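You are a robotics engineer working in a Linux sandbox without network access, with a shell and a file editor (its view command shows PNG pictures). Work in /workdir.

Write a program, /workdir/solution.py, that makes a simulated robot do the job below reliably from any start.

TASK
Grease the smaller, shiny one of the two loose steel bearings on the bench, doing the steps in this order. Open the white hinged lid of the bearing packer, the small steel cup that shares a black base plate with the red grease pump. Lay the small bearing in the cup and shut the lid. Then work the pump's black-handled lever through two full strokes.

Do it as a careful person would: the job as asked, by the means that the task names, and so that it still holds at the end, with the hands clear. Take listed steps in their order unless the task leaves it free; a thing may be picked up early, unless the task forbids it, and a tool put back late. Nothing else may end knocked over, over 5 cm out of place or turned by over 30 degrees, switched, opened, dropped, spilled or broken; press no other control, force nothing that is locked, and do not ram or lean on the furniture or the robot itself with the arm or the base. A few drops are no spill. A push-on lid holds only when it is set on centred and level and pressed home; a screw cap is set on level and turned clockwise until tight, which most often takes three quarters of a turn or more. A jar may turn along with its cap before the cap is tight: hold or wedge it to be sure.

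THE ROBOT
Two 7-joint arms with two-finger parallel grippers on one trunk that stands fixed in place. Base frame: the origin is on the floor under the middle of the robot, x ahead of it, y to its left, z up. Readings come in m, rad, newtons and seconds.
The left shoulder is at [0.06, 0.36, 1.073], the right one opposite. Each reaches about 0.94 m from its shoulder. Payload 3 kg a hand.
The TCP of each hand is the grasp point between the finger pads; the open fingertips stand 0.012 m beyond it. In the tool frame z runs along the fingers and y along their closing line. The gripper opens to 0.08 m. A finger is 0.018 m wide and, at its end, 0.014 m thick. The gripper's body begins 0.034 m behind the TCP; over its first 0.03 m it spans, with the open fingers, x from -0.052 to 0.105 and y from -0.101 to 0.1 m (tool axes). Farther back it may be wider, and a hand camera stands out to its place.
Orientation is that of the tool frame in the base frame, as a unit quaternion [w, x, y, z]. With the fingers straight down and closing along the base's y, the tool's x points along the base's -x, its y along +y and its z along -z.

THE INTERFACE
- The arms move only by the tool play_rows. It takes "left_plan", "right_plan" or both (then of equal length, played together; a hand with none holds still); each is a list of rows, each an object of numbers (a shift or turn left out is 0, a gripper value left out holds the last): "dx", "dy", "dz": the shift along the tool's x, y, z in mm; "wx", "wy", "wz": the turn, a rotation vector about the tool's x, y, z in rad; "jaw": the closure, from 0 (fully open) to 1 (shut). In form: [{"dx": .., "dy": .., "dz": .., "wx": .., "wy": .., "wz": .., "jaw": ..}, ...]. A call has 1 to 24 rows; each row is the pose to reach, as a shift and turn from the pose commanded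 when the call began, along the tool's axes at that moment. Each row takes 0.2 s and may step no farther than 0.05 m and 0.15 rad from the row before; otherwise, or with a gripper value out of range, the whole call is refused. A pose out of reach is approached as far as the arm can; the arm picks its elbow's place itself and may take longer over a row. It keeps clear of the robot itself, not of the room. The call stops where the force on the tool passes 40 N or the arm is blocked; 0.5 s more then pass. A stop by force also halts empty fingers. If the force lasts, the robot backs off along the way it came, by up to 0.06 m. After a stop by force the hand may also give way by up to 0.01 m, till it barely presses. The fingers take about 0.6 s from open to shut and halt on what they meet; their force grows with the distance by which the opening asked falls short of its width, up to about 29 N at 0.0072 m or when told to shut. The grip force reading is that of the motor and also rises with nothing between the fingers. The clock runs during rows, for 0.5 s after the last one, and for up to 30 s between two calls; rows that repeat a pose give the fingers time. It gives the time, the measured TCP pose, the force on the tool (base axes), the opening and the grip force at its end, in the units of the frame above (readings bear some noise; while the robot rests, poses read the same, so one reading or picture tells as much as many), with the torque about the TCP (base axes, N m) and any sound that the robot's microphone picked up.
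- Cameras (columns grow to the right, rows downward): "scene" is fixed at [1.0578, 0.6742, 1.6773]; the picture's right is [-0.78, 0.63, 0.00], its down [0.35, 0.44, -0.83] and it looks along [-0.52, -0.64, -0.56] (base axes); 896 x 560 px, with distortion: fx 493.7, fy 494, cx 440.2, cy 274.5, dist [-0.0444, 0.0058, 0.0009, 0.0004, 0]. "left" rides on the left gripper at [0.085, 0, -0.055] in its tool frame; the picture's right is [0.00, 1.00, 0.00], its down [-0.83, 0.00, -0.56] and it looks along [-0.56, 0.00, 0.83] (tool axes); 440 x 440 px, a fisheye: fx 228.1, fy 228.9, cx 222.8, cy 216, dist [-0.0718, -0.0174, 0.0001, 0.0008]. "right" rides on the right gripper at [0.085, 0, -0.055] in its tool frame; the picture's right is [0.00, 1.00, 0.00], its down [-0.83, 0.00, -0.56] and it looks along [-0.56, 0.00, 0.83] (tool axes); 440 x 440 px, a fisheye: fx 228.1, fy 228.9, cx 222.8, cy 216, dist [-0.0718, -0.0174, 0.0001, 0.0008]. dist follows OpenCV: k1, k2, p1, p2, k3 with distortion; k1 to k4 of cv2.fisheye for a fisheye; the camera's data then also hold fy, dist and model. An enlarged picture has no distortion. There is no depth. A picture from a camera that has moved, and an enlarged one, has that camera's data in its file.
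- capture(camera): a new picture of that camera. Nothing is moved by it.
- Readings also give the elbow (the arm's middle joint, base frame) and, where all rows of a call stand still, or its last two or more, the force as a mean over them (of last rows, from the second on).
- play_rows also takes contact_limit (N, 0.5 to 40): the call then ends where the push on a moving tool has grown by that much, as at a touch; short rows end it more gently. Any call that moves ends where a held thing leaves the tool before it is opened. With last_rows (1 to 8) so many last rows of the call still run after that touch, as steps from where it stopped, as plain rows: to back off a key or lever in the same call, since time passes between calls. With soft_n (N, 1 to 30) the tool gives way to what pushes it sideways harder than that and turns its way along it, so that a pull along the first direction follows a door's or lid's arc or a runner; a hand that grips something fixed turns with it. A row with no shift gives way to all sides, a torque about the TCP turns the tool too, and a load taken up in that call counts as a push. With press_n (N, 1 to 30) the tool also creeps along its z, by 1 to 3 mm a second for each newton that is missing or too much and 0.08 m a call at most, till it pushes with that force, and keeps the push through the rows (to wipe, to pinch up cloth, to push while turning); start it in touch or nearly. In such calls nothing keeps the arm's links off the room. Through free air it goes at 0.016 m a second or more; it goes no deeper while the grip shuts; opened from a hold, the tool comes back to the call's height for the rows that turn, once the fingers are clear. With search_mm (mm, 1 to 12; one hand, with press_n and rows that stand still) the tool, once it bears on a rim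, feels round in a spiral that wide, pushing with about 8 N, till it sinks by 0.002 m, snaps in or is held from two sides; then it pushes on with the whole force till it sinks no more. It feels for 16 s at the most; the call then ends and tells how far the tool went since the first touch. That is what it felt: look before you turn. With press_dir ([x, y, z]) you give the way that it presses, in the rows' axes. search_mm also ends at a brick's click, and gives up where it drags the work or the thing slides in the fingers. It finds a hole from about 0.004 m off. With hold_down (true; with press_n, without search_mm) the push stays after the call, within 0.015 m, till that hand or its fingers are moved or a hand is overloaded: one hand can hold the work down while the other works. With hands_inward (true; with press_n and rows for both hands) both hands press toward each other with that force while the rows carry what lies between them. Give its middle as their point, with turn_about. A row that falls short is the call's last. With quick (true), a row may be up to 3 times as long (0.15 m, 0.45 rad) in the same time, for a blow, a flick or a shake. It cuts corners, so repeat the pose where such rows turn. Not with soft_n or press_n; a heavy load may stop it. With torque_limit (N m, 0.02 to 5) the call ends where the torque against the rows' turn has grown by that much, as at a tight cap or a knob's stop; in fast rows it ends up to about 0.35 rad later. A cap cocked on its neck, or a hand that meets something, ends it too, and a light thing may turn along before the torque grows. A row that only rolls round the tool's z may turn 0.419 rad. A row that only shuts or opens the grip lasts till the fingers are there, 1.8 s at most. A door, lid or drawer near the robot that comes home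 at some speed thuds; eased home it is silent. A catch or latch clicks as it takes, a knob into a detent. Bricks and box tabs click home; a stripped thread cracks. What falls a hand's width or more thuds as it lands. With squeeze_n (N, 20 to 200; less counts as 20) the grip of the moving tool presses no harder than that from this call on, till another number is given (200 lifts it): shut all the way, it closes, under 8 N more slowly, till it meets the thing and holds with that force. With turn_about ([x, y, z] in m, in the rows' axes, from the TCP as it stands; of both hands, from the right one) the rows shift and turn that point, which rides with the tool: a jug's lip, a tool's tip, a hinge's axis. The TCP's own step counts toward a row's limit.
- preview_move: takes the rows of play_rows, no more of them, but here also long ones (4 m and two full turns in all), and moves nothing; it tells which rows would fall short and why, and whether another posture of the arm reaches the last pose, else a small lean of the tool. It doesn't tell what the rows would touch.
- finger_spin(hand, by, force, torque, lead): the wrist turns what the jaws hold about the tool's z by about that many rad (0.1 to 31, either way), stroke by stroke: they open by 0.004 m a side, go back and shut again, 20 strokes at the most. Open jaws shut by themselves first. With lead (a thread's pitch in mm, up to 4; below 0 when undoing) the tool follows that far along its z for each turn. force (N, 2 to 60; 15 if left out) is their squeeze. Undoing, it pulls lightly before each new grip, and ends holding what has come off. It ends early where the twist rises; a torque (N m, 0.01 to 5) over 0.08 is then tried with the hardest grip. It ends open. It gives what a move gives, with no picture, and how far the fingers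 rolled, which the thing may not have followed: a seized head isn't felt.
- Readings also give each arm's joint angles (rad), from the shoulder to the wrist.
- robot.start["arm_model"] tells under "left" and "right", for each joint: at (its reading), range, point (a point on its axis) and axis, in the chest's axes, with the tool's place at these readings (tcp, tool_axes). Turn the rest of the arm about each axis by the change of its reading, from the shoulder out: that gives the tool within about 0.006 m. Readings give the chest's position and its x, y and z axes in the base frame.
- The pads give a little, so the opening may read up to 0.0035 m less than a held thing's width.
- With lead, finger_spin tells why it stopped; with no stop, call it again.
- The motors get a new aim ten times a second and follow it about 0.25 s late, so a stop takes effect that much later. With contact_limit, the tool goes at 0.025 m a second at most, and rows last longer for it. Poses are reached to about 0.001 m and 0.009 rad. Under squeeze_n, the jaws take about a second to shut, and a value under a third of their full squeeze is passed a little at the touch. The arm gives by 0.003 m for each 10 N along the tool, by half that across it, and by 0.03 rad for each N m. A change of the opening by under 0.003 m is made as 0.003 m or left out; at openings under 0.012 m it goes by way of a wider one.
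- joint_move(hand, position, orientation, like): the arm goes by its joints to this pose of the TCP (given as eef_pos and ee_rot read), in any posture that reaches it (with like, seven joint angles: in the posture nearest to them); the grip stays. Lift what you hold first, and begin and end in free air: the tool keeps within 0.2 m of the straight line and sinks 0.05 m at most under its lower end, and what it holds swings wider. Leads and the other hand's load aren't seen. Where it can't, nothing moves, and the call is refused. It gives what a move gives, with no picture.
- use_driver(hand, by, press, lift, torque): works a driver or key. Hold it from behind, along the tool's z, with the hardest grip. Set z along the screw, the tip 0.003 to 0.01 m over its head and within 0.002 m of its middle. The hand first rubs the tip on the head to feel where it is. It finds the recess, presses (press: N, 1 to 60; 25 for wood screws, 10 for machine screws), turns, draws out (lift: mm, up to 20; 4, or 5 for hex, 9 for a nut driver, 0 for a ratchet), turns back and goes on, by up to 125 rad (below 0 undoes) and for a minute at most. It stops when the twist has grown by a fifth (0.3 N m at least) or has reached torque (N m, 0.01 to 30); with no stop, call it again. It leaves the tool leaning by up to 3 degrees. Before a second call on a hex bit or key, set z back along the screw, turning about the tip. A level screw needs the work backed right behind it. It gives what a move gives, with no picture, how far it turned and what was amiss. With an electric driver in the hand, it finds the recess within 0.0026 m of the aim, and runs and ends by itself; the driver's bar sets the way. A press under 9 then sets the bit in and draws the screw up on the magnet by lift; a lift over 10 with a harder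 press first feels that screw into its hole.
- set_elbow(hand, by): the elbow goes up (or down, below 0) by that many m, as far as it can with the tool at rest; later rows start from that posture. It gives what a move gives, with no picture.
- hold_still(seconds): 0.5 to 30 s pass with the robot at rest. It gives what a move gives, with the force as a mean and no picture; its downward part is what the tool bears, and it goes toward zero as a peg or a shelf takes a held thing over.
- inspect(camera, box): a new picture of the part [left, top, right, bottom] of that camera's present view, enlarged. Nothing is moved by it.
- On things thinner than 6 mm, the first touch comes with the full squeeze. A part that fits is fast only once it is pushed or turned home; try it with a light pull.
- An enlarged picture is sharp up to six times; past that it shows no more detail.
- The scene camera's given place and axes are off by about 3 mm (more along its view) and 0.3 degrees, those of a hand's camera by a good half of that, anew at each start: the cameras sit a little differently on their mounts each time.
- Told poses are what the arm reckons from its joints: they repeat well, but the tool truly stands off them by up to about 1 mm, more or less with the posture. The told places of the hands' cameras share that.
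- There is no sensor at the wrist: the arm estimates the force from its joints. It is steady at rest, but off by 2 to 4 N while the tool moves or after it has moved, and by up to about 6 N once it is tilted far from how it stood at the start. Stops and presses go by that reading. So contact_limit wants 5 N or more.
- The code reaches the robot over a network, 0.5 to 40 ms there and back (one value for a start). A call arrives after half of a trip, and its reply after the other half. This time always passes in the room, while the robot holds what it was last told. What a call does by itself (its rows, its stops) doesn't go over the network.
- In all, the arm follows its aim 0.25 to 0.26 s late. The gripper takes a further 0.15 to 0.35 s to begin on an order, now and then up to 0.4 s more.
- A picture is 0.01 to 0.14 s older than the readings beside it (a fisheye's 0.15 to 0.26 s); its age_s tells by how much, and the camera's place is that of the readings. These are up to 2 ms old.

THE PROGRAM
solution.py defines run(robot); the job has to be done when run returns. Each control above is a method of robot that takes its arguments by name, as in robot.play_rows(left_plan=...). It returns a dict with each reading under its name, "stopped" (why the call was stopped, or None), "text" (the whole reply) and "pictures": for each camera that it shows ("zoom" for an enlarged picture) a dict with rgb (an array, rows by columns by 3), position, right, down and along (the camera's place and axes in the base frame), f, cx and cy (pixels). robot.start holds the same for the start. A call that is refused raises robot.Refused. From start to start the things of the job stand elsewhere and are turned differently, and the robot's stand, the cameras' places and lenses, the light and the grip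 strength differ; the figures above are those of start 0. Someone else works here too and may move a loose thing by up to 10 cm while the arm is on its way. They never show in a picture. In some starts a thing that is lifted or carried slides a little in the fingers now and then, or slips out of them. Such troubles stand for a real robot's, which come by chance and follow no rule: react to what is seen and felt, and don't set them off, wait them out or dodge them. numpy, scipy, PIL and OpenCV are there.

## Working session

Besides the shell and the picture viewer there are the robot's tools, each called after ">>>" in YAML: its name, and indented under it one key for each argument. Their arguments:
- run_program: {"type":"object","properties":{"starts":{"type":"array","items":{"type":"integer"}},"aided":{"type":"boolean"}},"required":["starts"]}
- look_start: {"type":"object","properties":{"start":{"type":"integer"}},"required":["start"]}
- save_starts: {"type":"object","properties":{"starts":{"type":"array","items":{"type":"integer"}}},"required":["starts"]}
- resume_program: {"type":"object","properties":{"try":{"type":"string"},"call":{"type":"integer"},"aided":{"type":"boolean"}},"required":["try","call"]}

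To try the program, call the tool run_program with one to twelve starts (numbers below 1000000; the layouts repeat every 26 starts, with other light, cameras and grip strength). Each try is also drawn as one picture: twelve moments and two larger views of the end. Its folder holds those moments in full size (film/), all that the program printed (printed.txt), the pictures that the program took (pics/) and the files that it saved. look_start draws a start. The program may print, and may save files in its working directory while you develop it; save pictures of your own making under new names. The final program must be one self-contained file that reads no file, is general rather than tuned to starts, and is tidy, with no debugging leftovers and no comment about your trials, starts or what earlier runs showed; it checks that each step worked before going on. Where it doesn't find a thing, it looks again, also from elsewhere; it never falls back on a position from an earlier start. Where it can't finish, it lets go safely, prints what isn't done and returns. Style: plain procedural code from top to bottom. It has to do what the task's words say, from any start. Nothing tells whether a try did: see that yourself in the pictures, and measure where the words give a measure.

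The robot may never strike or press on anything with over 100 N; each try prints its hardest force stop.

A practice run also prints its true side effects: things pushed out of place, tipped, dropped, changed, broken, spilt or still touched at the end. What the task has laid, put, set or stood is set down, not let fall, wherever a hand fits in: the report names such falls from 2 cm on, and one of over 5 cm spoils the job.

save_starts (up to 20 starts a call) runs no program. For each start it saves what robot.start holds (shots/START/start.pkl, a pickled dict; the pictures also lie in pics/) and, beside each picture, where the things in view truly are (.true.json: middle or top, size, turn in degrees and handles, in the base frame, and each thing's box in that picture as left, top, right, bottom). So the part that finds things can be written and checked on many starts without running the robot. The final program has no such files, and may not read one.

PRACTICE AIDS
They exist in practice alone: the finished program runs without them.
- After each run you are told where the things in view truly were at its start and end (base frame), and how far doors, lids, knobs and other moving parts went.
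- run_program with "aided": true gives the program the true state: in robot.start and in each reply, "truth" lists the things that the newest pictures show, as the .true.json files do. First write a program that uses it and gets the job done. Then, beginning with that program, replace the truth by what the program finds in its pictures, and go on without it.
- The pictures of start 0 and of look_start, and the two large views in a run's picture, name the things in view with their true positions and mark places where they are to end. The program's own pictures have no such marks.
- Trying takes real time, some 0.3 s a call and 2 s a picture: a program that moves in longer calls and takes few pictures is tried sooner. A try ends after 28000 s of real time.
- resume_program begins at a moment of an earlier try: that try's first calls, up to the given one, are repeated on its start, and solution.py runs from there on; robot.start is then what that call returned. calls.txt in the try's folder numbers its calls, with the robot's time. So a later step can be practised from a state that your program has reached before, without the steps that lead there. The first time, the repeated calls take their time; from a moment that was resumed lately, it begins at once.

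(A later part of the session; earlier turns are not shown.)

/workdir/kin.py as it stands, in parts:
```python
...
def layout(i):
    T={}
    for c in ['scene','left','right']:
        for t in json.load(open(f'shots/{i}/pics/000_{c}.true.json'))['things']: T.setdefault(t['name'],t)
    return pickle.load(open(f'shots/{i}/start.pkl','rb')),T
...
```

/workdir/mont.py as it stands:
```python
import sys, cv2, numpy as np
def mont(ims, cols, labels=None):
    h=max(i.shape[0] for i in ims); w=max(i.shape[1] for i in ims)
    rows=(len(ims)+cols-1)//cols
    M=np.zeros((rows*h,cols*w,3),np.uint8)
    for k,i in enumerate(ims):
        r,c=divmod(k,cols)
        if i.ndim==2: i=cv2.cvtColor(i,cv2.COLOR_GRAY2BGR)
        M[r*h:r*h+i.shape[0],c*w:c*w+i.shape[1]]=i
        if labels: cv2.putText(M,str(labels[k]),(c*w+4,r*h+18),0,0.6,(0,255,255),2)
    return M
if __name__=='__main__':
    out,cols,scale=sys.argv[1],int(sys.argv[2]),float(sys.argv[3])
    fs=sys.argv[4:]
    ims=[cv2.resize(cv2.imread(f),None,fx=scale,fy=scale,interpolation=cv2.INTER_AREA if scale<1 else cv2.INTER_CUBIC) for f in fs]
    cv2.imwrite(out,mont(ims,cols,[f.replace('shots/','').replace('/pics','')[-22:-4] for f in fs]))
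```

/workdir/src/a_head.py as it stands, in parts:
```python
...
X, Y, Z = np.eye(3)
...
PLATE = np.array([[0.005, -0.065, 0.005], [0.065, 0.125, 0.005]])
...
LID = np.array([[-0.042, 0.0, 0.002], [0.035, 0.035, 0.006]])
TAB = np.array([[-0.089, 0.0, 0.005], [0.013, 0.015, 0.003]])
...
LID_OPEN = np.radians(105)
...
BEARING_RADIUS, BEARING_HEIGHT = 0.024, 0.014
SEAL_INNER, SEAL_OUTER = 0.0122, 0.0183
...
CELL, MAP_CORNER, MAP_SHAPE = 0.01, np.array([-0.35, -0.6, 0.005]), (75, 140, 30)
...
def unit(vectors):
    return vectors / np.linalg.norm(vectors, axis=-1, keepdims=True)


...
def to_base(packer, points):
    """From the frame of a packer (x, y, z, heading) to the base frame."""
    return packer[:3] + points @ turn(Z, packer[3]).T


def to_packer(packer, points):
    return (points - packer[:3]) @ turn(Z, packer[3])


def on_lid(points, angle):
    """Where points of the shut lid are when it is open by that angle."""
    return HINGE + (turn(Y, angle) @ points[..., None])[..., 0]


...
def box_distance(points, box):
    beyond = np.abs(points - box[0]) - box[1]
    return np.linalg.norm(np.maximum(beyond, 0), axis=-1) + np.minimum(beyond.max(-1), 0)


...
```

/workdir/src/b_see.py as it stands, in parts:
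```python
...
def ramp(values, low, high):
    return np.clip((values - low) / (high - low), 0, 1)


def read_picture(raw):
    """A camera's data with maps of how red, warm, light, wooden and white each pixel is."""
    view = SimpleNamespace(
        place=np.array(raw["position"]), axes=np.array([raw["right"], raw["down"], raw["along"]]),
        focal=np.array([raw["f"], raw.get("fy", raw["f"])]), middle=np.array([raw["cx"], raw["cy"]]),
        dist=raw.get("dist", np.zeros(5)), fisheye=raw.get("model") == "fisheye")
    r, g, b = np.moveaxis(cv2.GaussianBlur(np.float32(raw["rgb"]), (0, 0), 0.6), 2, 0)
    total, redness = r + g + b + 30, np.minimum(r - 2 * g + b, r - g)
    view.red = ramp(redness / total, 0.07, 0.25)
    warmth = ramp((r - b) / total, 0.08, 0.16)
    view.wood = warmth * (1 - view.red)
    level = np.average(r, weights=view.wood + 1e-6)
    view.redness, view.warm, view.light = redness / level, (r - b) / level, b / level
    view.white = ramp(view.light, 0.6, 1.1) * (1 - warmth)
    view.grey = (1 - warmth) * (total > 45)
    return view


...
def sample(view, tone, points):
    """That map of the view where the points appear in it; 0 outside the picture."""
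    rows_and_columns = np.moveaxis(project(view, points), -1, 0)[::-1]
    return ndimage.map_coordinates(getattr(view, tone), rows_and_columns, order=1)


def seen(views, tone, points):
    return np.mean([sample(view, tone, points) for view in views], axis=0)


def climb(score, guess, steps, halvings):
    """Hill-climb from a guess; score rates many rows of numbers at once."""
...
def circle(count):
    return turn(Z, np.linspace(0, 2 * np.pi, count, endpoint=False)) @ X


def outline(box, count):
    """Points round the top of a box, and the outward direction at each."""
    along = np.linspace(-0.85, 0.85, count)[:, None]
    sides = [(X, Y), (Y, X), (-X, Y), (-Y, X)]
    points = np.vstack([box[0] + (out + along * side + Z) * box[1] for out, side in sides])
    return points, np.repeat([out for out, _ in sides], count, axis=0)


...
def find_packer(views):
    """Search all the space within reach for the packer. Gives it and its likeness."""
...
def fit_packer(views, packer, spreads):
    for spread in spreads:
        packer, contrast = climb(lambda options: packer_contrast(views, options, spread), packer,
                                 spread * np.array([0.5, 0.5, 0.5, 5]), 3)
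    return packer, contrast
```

View /workdir/view/a.png

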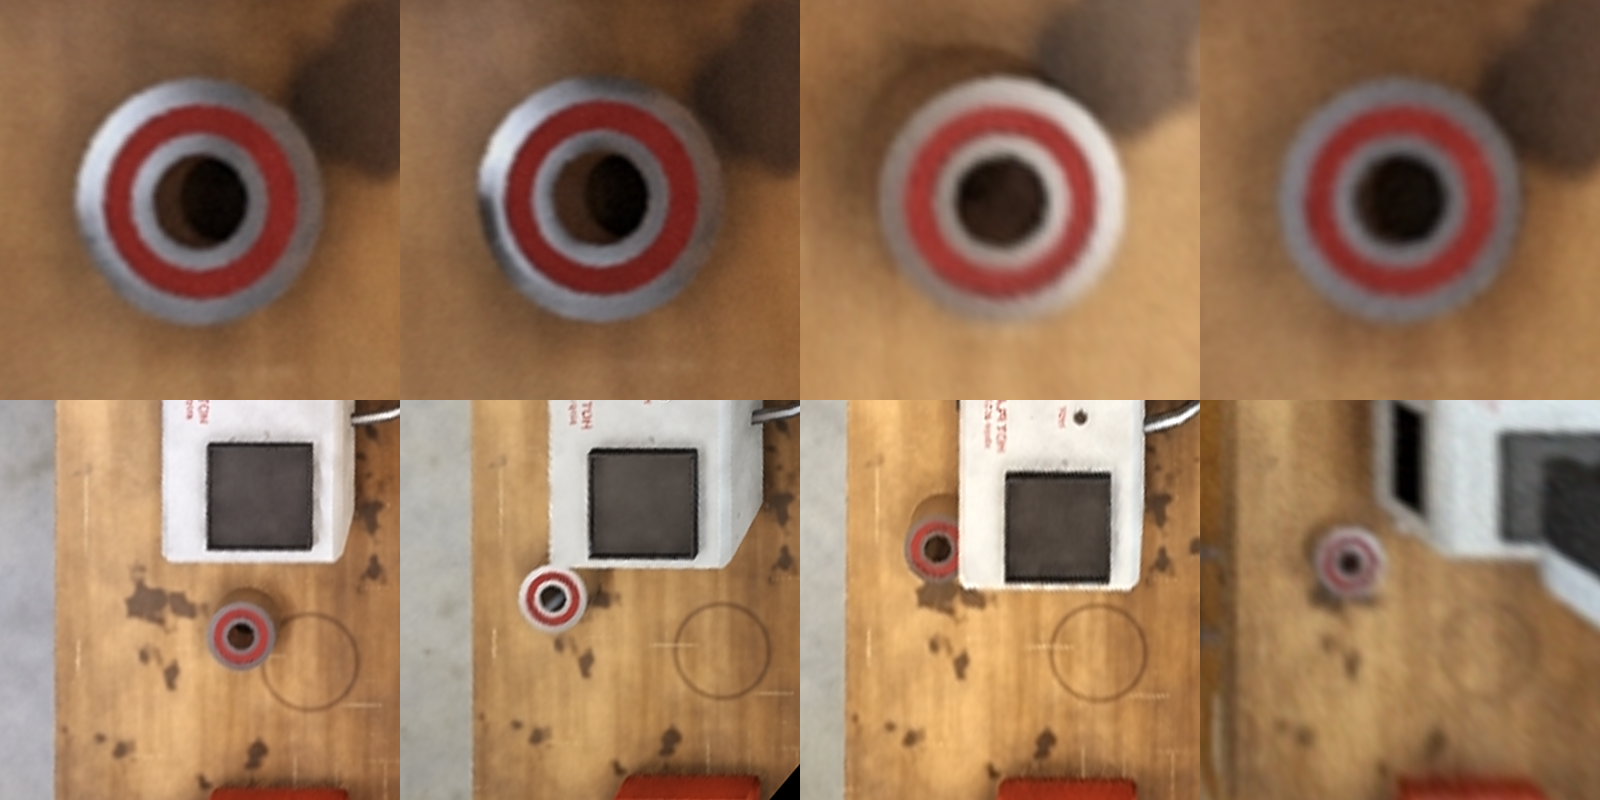

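```bash
cd /workdir; sed -i 's/SEAL_INNER, SEAL_OUTER = .*/SEAL_INNER, SEAL_OUTER = 0.0135, 0.0191/' src/a_head.py
cat >> src/b_see.py <<'EOF'
def lid_angle(views, packer):
    """The opening at which the lid's light shape best matches the pictures."""
    edge, outward = outline(LID, 5)
    inner = np.vstack([(edge - 0.006 * outward)[edge[:, 0] < LID[0, 0]], TAB[0] + 0.009 * circle(8)])
    beside = np.array([TAB[0] + [x, y, 0] for x in (-0.009, 0) for y in (-0.026, 0.026)])
    angles = np.arange(0, LID_OPEN + 0.01, 0.02)
    inner, beside = (to_base(packer, on_lid(points, angles[:, None])) for points in (inner, beside))
    light = np.min([sample(view, "light", inner) for view in views], axis=0)
    return angles[np.argmax(light.mean(1) - 0.5 * seen(views, "light", beside).mean(1))]


def seal_contrast(view, tops, radii, tilts=0 * Z[None, :2]):
    """In each direction round each bearing's top: how much redder the seal is than the steel.

    radii are those of a ring inside the seal, two on it and one outside; tilts are slopes.
    """
    spokes = circle(16)
    spokes = unit(spokes + (tilts @ spokes[:, :2].T)[..., None] * Z)
    inside, first, second, outside = (sample(view, "redness", tops[:, None] + radius * spokes)
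                                      for radius in radii)
    return first - inside, second - outside


def bearing_likeness(views, tops):
    """How clearly a red ring of just the small bearing's size shows at each place."""
    seal, likeness = (SEAL_INNER + SEAL_OUTER) / 2, []
    for view in views:
        contrast = np.minimum(*seal_contrast(view, tops, (seal - 0.009, seal, seal, seal + 0.008)))
        likeness.append(np.sort(contrast, axis=1)[:, 2:8].mean(1))
    return np.maximum(likeness, 0).sum(0)


def find_bearing(views, middle, reach, heights):
    """The likeliest place of the small bearing's top round a place, and its likeness."""
    offsets = np.arange(-reach, reach, 0.004)
    tops = np.stack(np.meshgrid(middle[0] + offsets, middle[1] + offsets, heights), -1).reshape(-1, 3)
    redness = np.max([sample(view, "redness", tops[:, None] + 0.016 * circle(3)).min(1)
                      for view in views], axis=0)
    tops = tops[np.argsort(-redness)[:8000]]
    top = tops[np.argmax(bearing_likeness(views, tops))]
    place, likeness = climb(lambda places: bearing_likeness(views, np.c_[places, [top[2]] * 9]),
                            top[:2], [0.002, 0.002], 3)
    return np.append(place, top[2]), likeness


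def fit_bearing(views, top):
    """Fit the seal's edges in close views: the middle of the bearing's top, and its slopes."""
    def sharpness(rows):
        radii = SEAL_INNER - spread, SEAL_INNER + spread, SEAL_OUTER - spread, SEAL_OUTER + spread
        return np.mean([seal_contrast(view, rows[:, :3], radii, rows[:, 3:]) for view in views], (0, 1, 3))

    fit = np.append(top, [0, 0])
    for spread in (0.0028, 0.0014):
        fit, _ = climb(sharpness, fit, spread * np.array([0.5, 0.5, 0.5, 25, 25]), 3)
    return fit[:3], fit[3:]


def map_clutter(views, packer, bearing):
    """For each cell, the distance to the other things on the bench.

    A cell is empty if any view shows the bench through it; things stand on the bench.
    """
    cells = MAP_CORNER + CELL * np.moveaxis(np.indices(MAP_SHAPE), 0, -1)
    wood = np.array([sample(view, "wood", to_base(packer, cells)) > 0.4 for view in views])
    bare = np.argwhere(ndimage.binary_opening(wood[..., 0].mean(0) > 0.6, iterations=2))
    bench = np.zeros(MAP_SHAPE[:2], np.uint8)
    cv2.fillConvexPoly(bench, cv2.convexHull(np.int32(bare[:, ::-1])), 1)
    bench[box_distance(cells[:, :, 0], PLATE) < 0.04] = 0
    bench[np.linalg.norm(to_base(packer, cells[:, :, 0]) - bearing, axis=-1) < 0.04] = 0
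    filled = np.logical_and.accumulate(~wood.any(0), axis=2) & (bench[..., None] > 0)
    filled = ndimage.binary_opening(filled, np.ones((2, 2, 3)))
    filled[-1, -1, -1] = True
    return CELL * (ndimage.distance_transform_edt(~filled) - 0.5)


EOF
cat > t_coarse.py <<'EOF'
import time,sys
exec(open('src/a_head.py').read()); exec(open('src/b_see.py').read())
from kin import layout
from mont import mont
np.set_printoptions(precision=1,suppress=True,linewidth=220)
ims=[]
for i in range(26):
    s,T=layout(i); t=time.time()
    tr=np.array([*T['packer cup']['top'][:2],0.9,np.radians(T['packer cup']['yaw']+90)])
    V=[read_picture(p) for p in s['pictures'].values()]
    p,l=find_packer(V)
    p,c=fit_packer(V,p,(0.008,0.004)); t1=time.time()
    b,lb=find_bearing(V,p,0.7,[p[2]+BEARING_HEIGHT]); t2=time.time()
    # runner-up
    offsets=np.arange(-0.7,0.7,0.004); tops=np.stack(np.meshgrid(p[0]+offsets,p[1]+offsets,[p[2]+0.014]),-1).reshape(-1,3); tops=tops[np.linalg.norm(tops-b,axis=1)>0.04]
    red=np.max([sample(v,"redness",tops[:,None]+0.016*circle(3)).min(1) for v in V],axis=0); tops=tops[np.argsort(-red)[:8000]]; L=bearing_likeness(V,tops)
    t3=time.time(); D=map_clutter(V,p,b)
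    H=(D<0).sum(2); im=cv2.applyColorMap(np.uint8(H*8),cv2.COLORMAP_TURBO); im=cv2.resize(im,None,fx=3,fy=3,interpolation=0)
    for q,col in((to_packer(p,b),(255,255,255)),(0*Z,(0,255,0))):
        k=(q-MAP_CORNER)/CELL*3; cv2.circle(im,(int(k[1]),int(k[0])),7,col,1)
    ims.append(im)
    print(i,(b-T['wheel bearing']['centre']-0.007*Z)*1000,f'{lb:.2f} next {L.max():.2f}',to_packer(p,tops[L.argmax()])*100,f'lid {np.degrees(lid_angle(V,p)):.0f} {t2-t1:.1f} {time.time()-t3:.1f}')
cv2.imwrite('view/a.png',mont(ims,4,list(range(26))))
EOF
python3 t_coarse.py
```

```text
0 [-1.  3. -0.] 0.47 next 0.01 [-2.   2.   1.4] lid 0 0.5 0.2
1 [-8.  -1.5  7. ] 0.40 next 0.00 [ 4.4 -7.2  1.4] lid 1 0.5 0.2
2 [-1. -6.  1.] 0.45 next 0.01 [-32.9  15.4   1.4] lid 1 0.5 0.2
3 [-1.5  0.5 -1. ] 0.48 next 0.01 [ -0.1 -24.8   1.4] lid 0 0.5 0.2
4 [ 0.  -3.5  0.5] 0.44 next 0.00 [  7.1 -53.9   1.4] lid 0 0.5 0.2
5 [ 2.5  1.  -3.5] 0.35 next 0.01 [-10.4  56.9   1.4] lid 0 0.5 0.2
6 [ 0.  -2.   0.5] 0.51 next 0.01 [-30.8  -8.5   1.4] lid 1 0.5 0.2
7 [-2.  -4.5  4. ] 0.69 next 0.00 [  1.8 -58.4   1.4] lid 0 0.5 0.2
8 [ 0.   0.5 -4. ] 0.31 next 0.01 [-26.3 -23.3   1.4] lid 1 0.5 0.2
9 [-1.5  0.5  2. ] 0.41 next 0.01 [ 0.  64.   1.4] lid 1 0.5 0.2
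10 [-2.  -3.   2.5] 0.47 next 0.01 [-33.2 -11.7   1.4] lid 0 0.5 0.2
11 [-1.   1.  -0.5] 0.38 next 0.01 [-29.6 -26.3   1.4] lid 0 0.5 0.2
12 [-3.   4.5 -2. ] 0.33 next 0.01 [-33.5  13.8   1.4] lid 2 0.5 0.2
13 [-4.  -0.5  4. ] 0.42 next 0.00 [  3.6 -38.    1.4] lid 0 0.5 0.2
14 [-0.5 -4.   3. ] 0.61 next 0.01 [-23.6  14.    1.4] lid 0 0.5 0.2
15 [ 1.   0.5 -3. ] 0.42 next 0.01 [-9.5 69.7  1.4] lid 0 0.5 0.2
16 [-4.  -4.   4.5] 0.43 next 0.04 [-23.2  18.8   1.4] lid 0 0.5 0.2
17 [ 0.5 -1.  -2.5] 0.43 next 0.00 [-31.2  -2.2   1.4] lid 0 0.5 0.2
18 [-0.5  4.5 -5. ] 0.45 next 0.01 [-26.4 -24.4   1.4] lid 0 0.5 0.2
19 [-2.  -6.5  5.5] 0.48 next 0.00 [-26.7 -25.7   1.4] lid 0 0.5 0.2
20 [ 1.5 -7.   0.5] 0.36 next 0.02 [-30.4 -25.5   1.4] lid 0 0.5 0.2
21 [-3.  -1.   4.5] 0.43 next 0.01 [-16.6  63.    1.4] lid 0 0.5 0.2
22 [-5.  -0.5  4.5] 0.45 next 0.00 [ 7.3 62.8  1.4] lid 0 0.5 0.2
23 [ 4.5 -3.5 -4. ] 0.48 next 0.05 [-32.6 -15.5   1.4] lid 0 0.5 0.2
24 [-5.5 -1.5  4. ] 0.48 next 0.01 [-16.8  63.2   1.4] lid 1 0.5 0.2
25 [-4.  -3.   3.5] 0.47 next 0.01 [-32.   -6.2   1.4] lid 0 0.5 0.2
```

View /workdir/view/a.png

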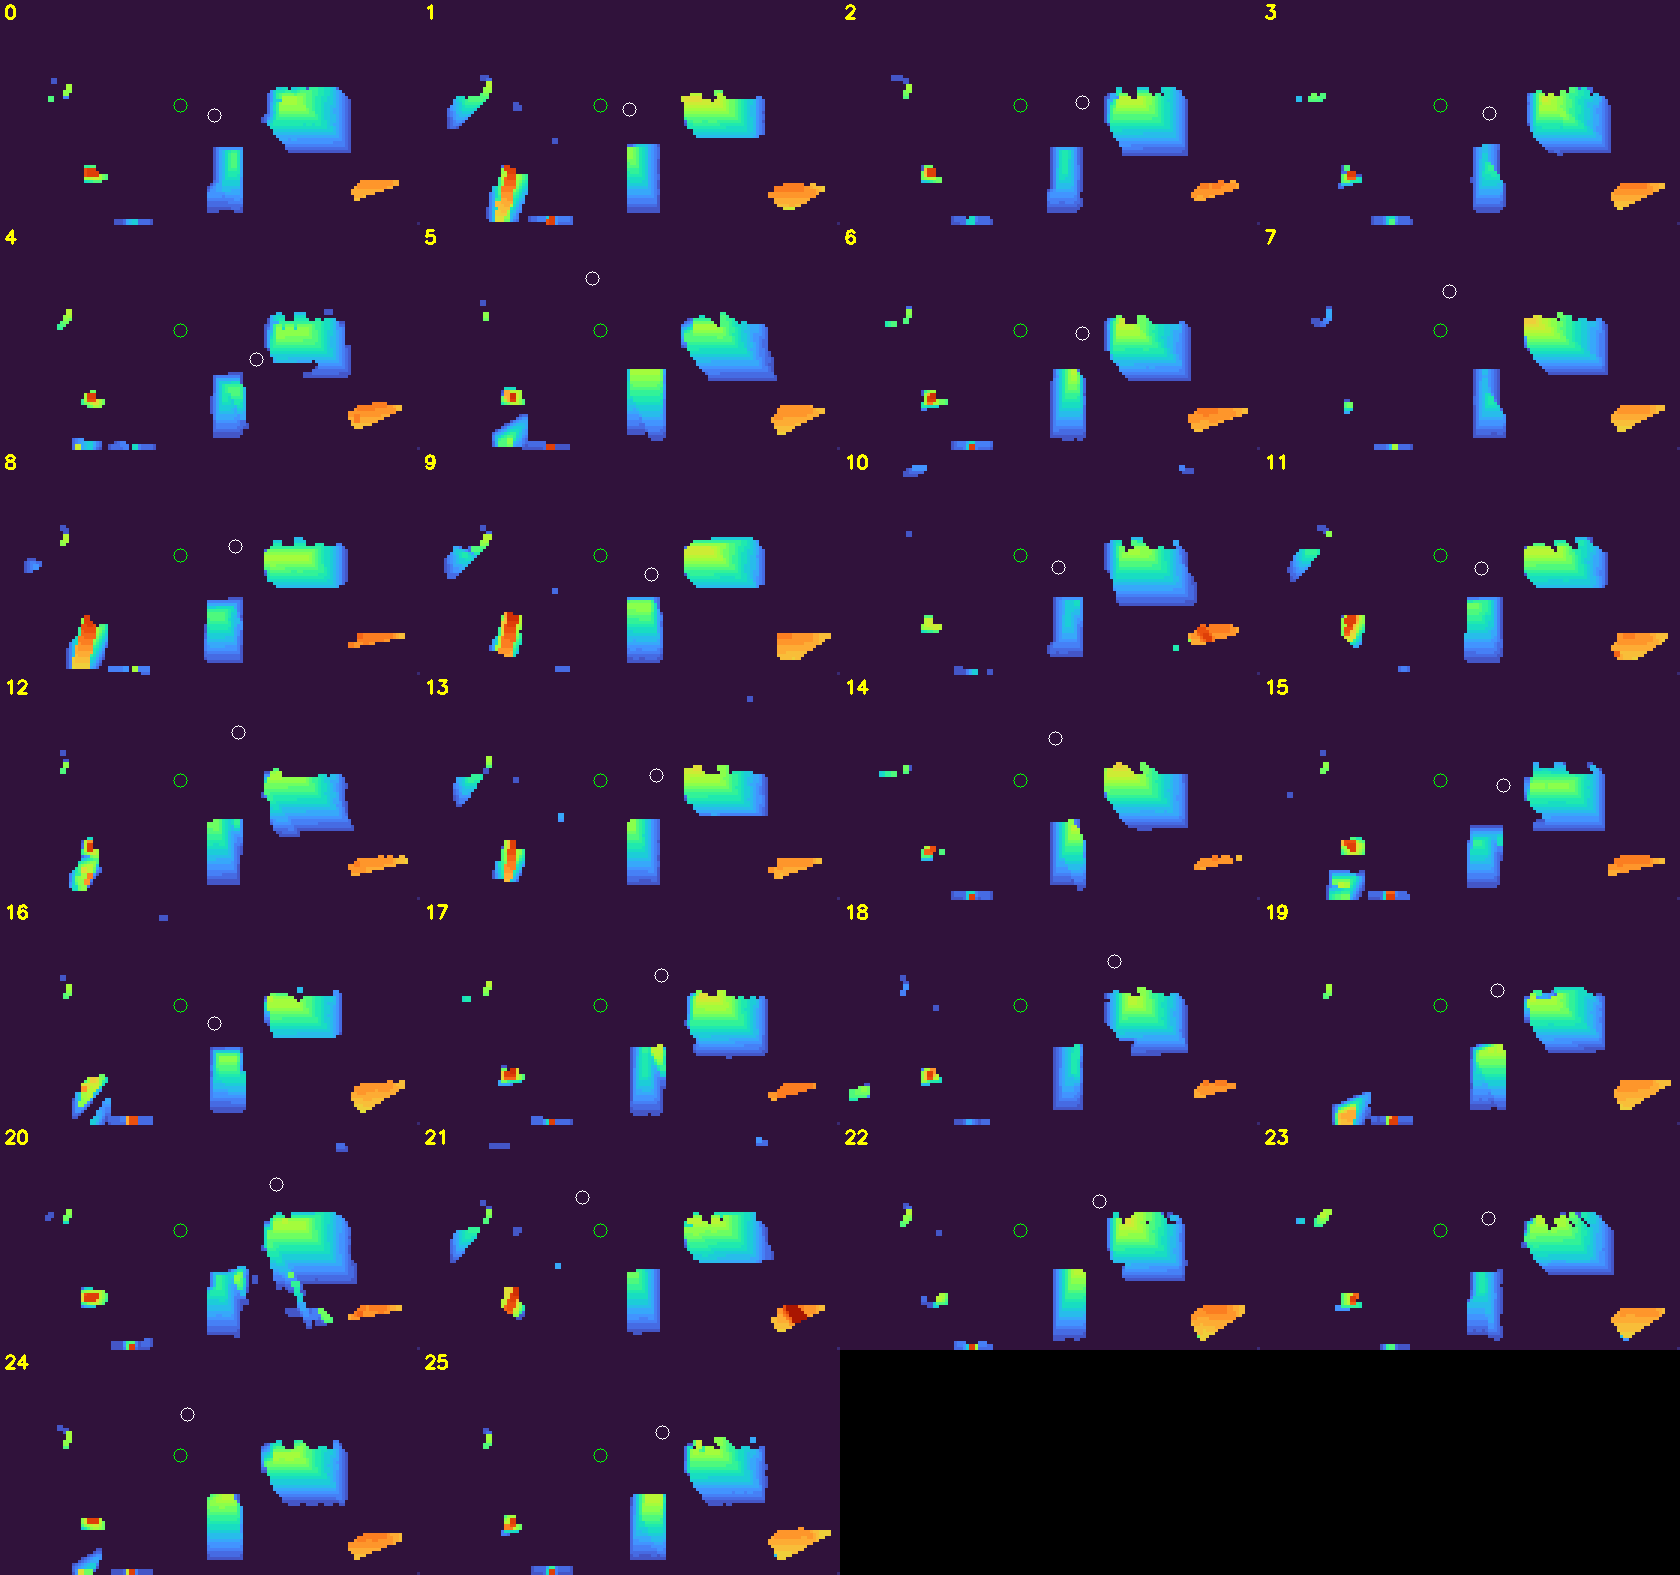

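```bash
cd /workdir; cat > m5.py <<'EOF'
exec(open('src/a_head.py').read()); exec(open('src/b_see.py').read())
from kin import layout
from mont import mont
np.set_printoptions(precision=3,suppress=True,linewidth=220)
R={}
for i in range(26):
    s,T=layout(i); tr=np.array([*T['packer cup']['top'][:2],0.9,np.radians(T['packer cup']['yaw']+90)])
    for cam,p in s['pictures'].items():
        v=read_picture(p); r,g,b=np.moveaxis(cv2.GaussianBlur(np.float32(p['rgb']),(0,0),0.6),2,0); t=r+g+b+30
        v.y=(g-b)/t; v.w=(r-b)/t; v.q=np.minimum(r-2*g+b,r-g)/t
        rng=np.random.default_rng(0)
        W=np.c_[rng.uniform(-0.18,-0.08,300),rng.uniform(-0.25,0.25,300),np.zeros(300)]
        for name,P in dict(wood=W,lid=0.08*Z+0.015*circle(8),plate=np.array([[-0.05,v_,0.01] for v_ in(-0.17,-0.07,-0.06,0.05)]),label=np.array([[-0.1,-0.41,0.06],[-0.1,-0.41,0.07]])).items():
            for k in 'ywq':
                x=sample(v,k,to_base(tr,P)); 
                if np.all(x!=0): R.setdefault((name,k),[]).append(np.percentile(x,[10,50,90]))
for k,v in R.items():
    v=np.array(v); print(k,len(v),'p10',np.percentile(v[:,0],[0,50,100]),'med',np.percentile(v[:,1],[0,50,100]),'p90',np.percentile(v[:,2],[0,50,100]))
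EOF
python3 m5.py
```

```text
('wood', 'y') 74 p10 [0.033 0.093 0.11 ] med [0.069 0.102 0.117] p90 [0.083 0.11  0.124]
('wood', 'w') 74 p10 [0.124 0.182 0.213] med [0.135 0.199 0.231] p90 [0.156 0.22  0.264]
('wood', 'q') 74 p10 [-0.046 -0.017  0.007] med [-0.034 -0.005  0.021] p90 [-0.021  0.01   0.19 ]
('lid', 'y') 78 p10 [-0.001  0.012  0.029] med [-0.     0.013  0.031] p90 [0.    0.014 0.033]
('lid', 'w') 78 p10 [-0.023  0.014  0.04 ] med [-0.021  0.017  0.042] p90 [-0.021  0.019  0.046]
('lid', 'q') 78 p10 [-0.03  -0.011  0.004] med [-0.027 -0.01   0.006] p90 [-0.025 -0.008  0.007]
('plate', 'y') 77 p10 [-0.004  0.02   0.038] med [-0.002  0.024  0.049] p90 [0.002 0.032 0.055]
('plate', 'w') 77 p10 [0.    0.048 0.096] med [0.008 0.063 0.229] p90 [0.021 0.083 0.359]
('plate', 'q') 77 p10 [-0.017  0.006  0.027] med [-0.007  0.015  0.13 ] p90 [-0.002  0.023  0.281]
('label', 'y') 75 p10 [0.018 0.054 0.113] med [0.018 0.055 0.115] p90 [0.018 0.058 0.117]
('label', 'w') 75 p10 [0.004 0.094 0.561] med [0.007 0.102 0.567] p90 [0.01  0.111 0.572]
('label', 'q') 75 p10 [-0.044 -0.017  0.496] med [-0.042 -0.012  0.5  ] p90 [-0.04  -0.008  0.503]
```

```bash
cd /workdir; python3 - <<'EOF'
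s=open('src/b_see.py').read()
s=s.replace('''    view.wood = warmth * (1 - view.red)
''','''    view.wood = warmth * ramp((g - b) / total, 0.05, 0.08) * (1 - ramp(redness / total, 0.04, 0.1))
    view.bare = cv2.erode(view.wood, np.ones((3, 3)))
''')
s=s.replace('''sample(view, "wood", to_base(packer, cells)) > 0.4''','''sample(view, "bare", to_base(packer, cells)) > 0.4''')
open('src/b_see.py','w').write(s)
EOF
python3 t_coarse.py | cut -c1-70 | head -5
```

```text
0 [-1.  3. -0.] 0.45 next 0.01 [-2.   2.   1.4] lid 0 0.5 0.2
1 [-8.  -1.5  7. ] 0.38 next 0.00 [ 4.4 -7.2  1.4] lid 1 0.5 0.2
2 [-1. -6.  1.] 0.43 next 0.01 [-32.9  15.4   1.4] lid 1 0.5 0.2
3 [-1.5  0.5 -1. ] 0.46 next 0.01 [  0.  -24.8   1.4] lid 0 0.5 0.2
4 [ 0.  -3.5  0.5] 0.42 next 0.00 [  6.9 -53.9   1.4] lid 0 0.5 0.2
```

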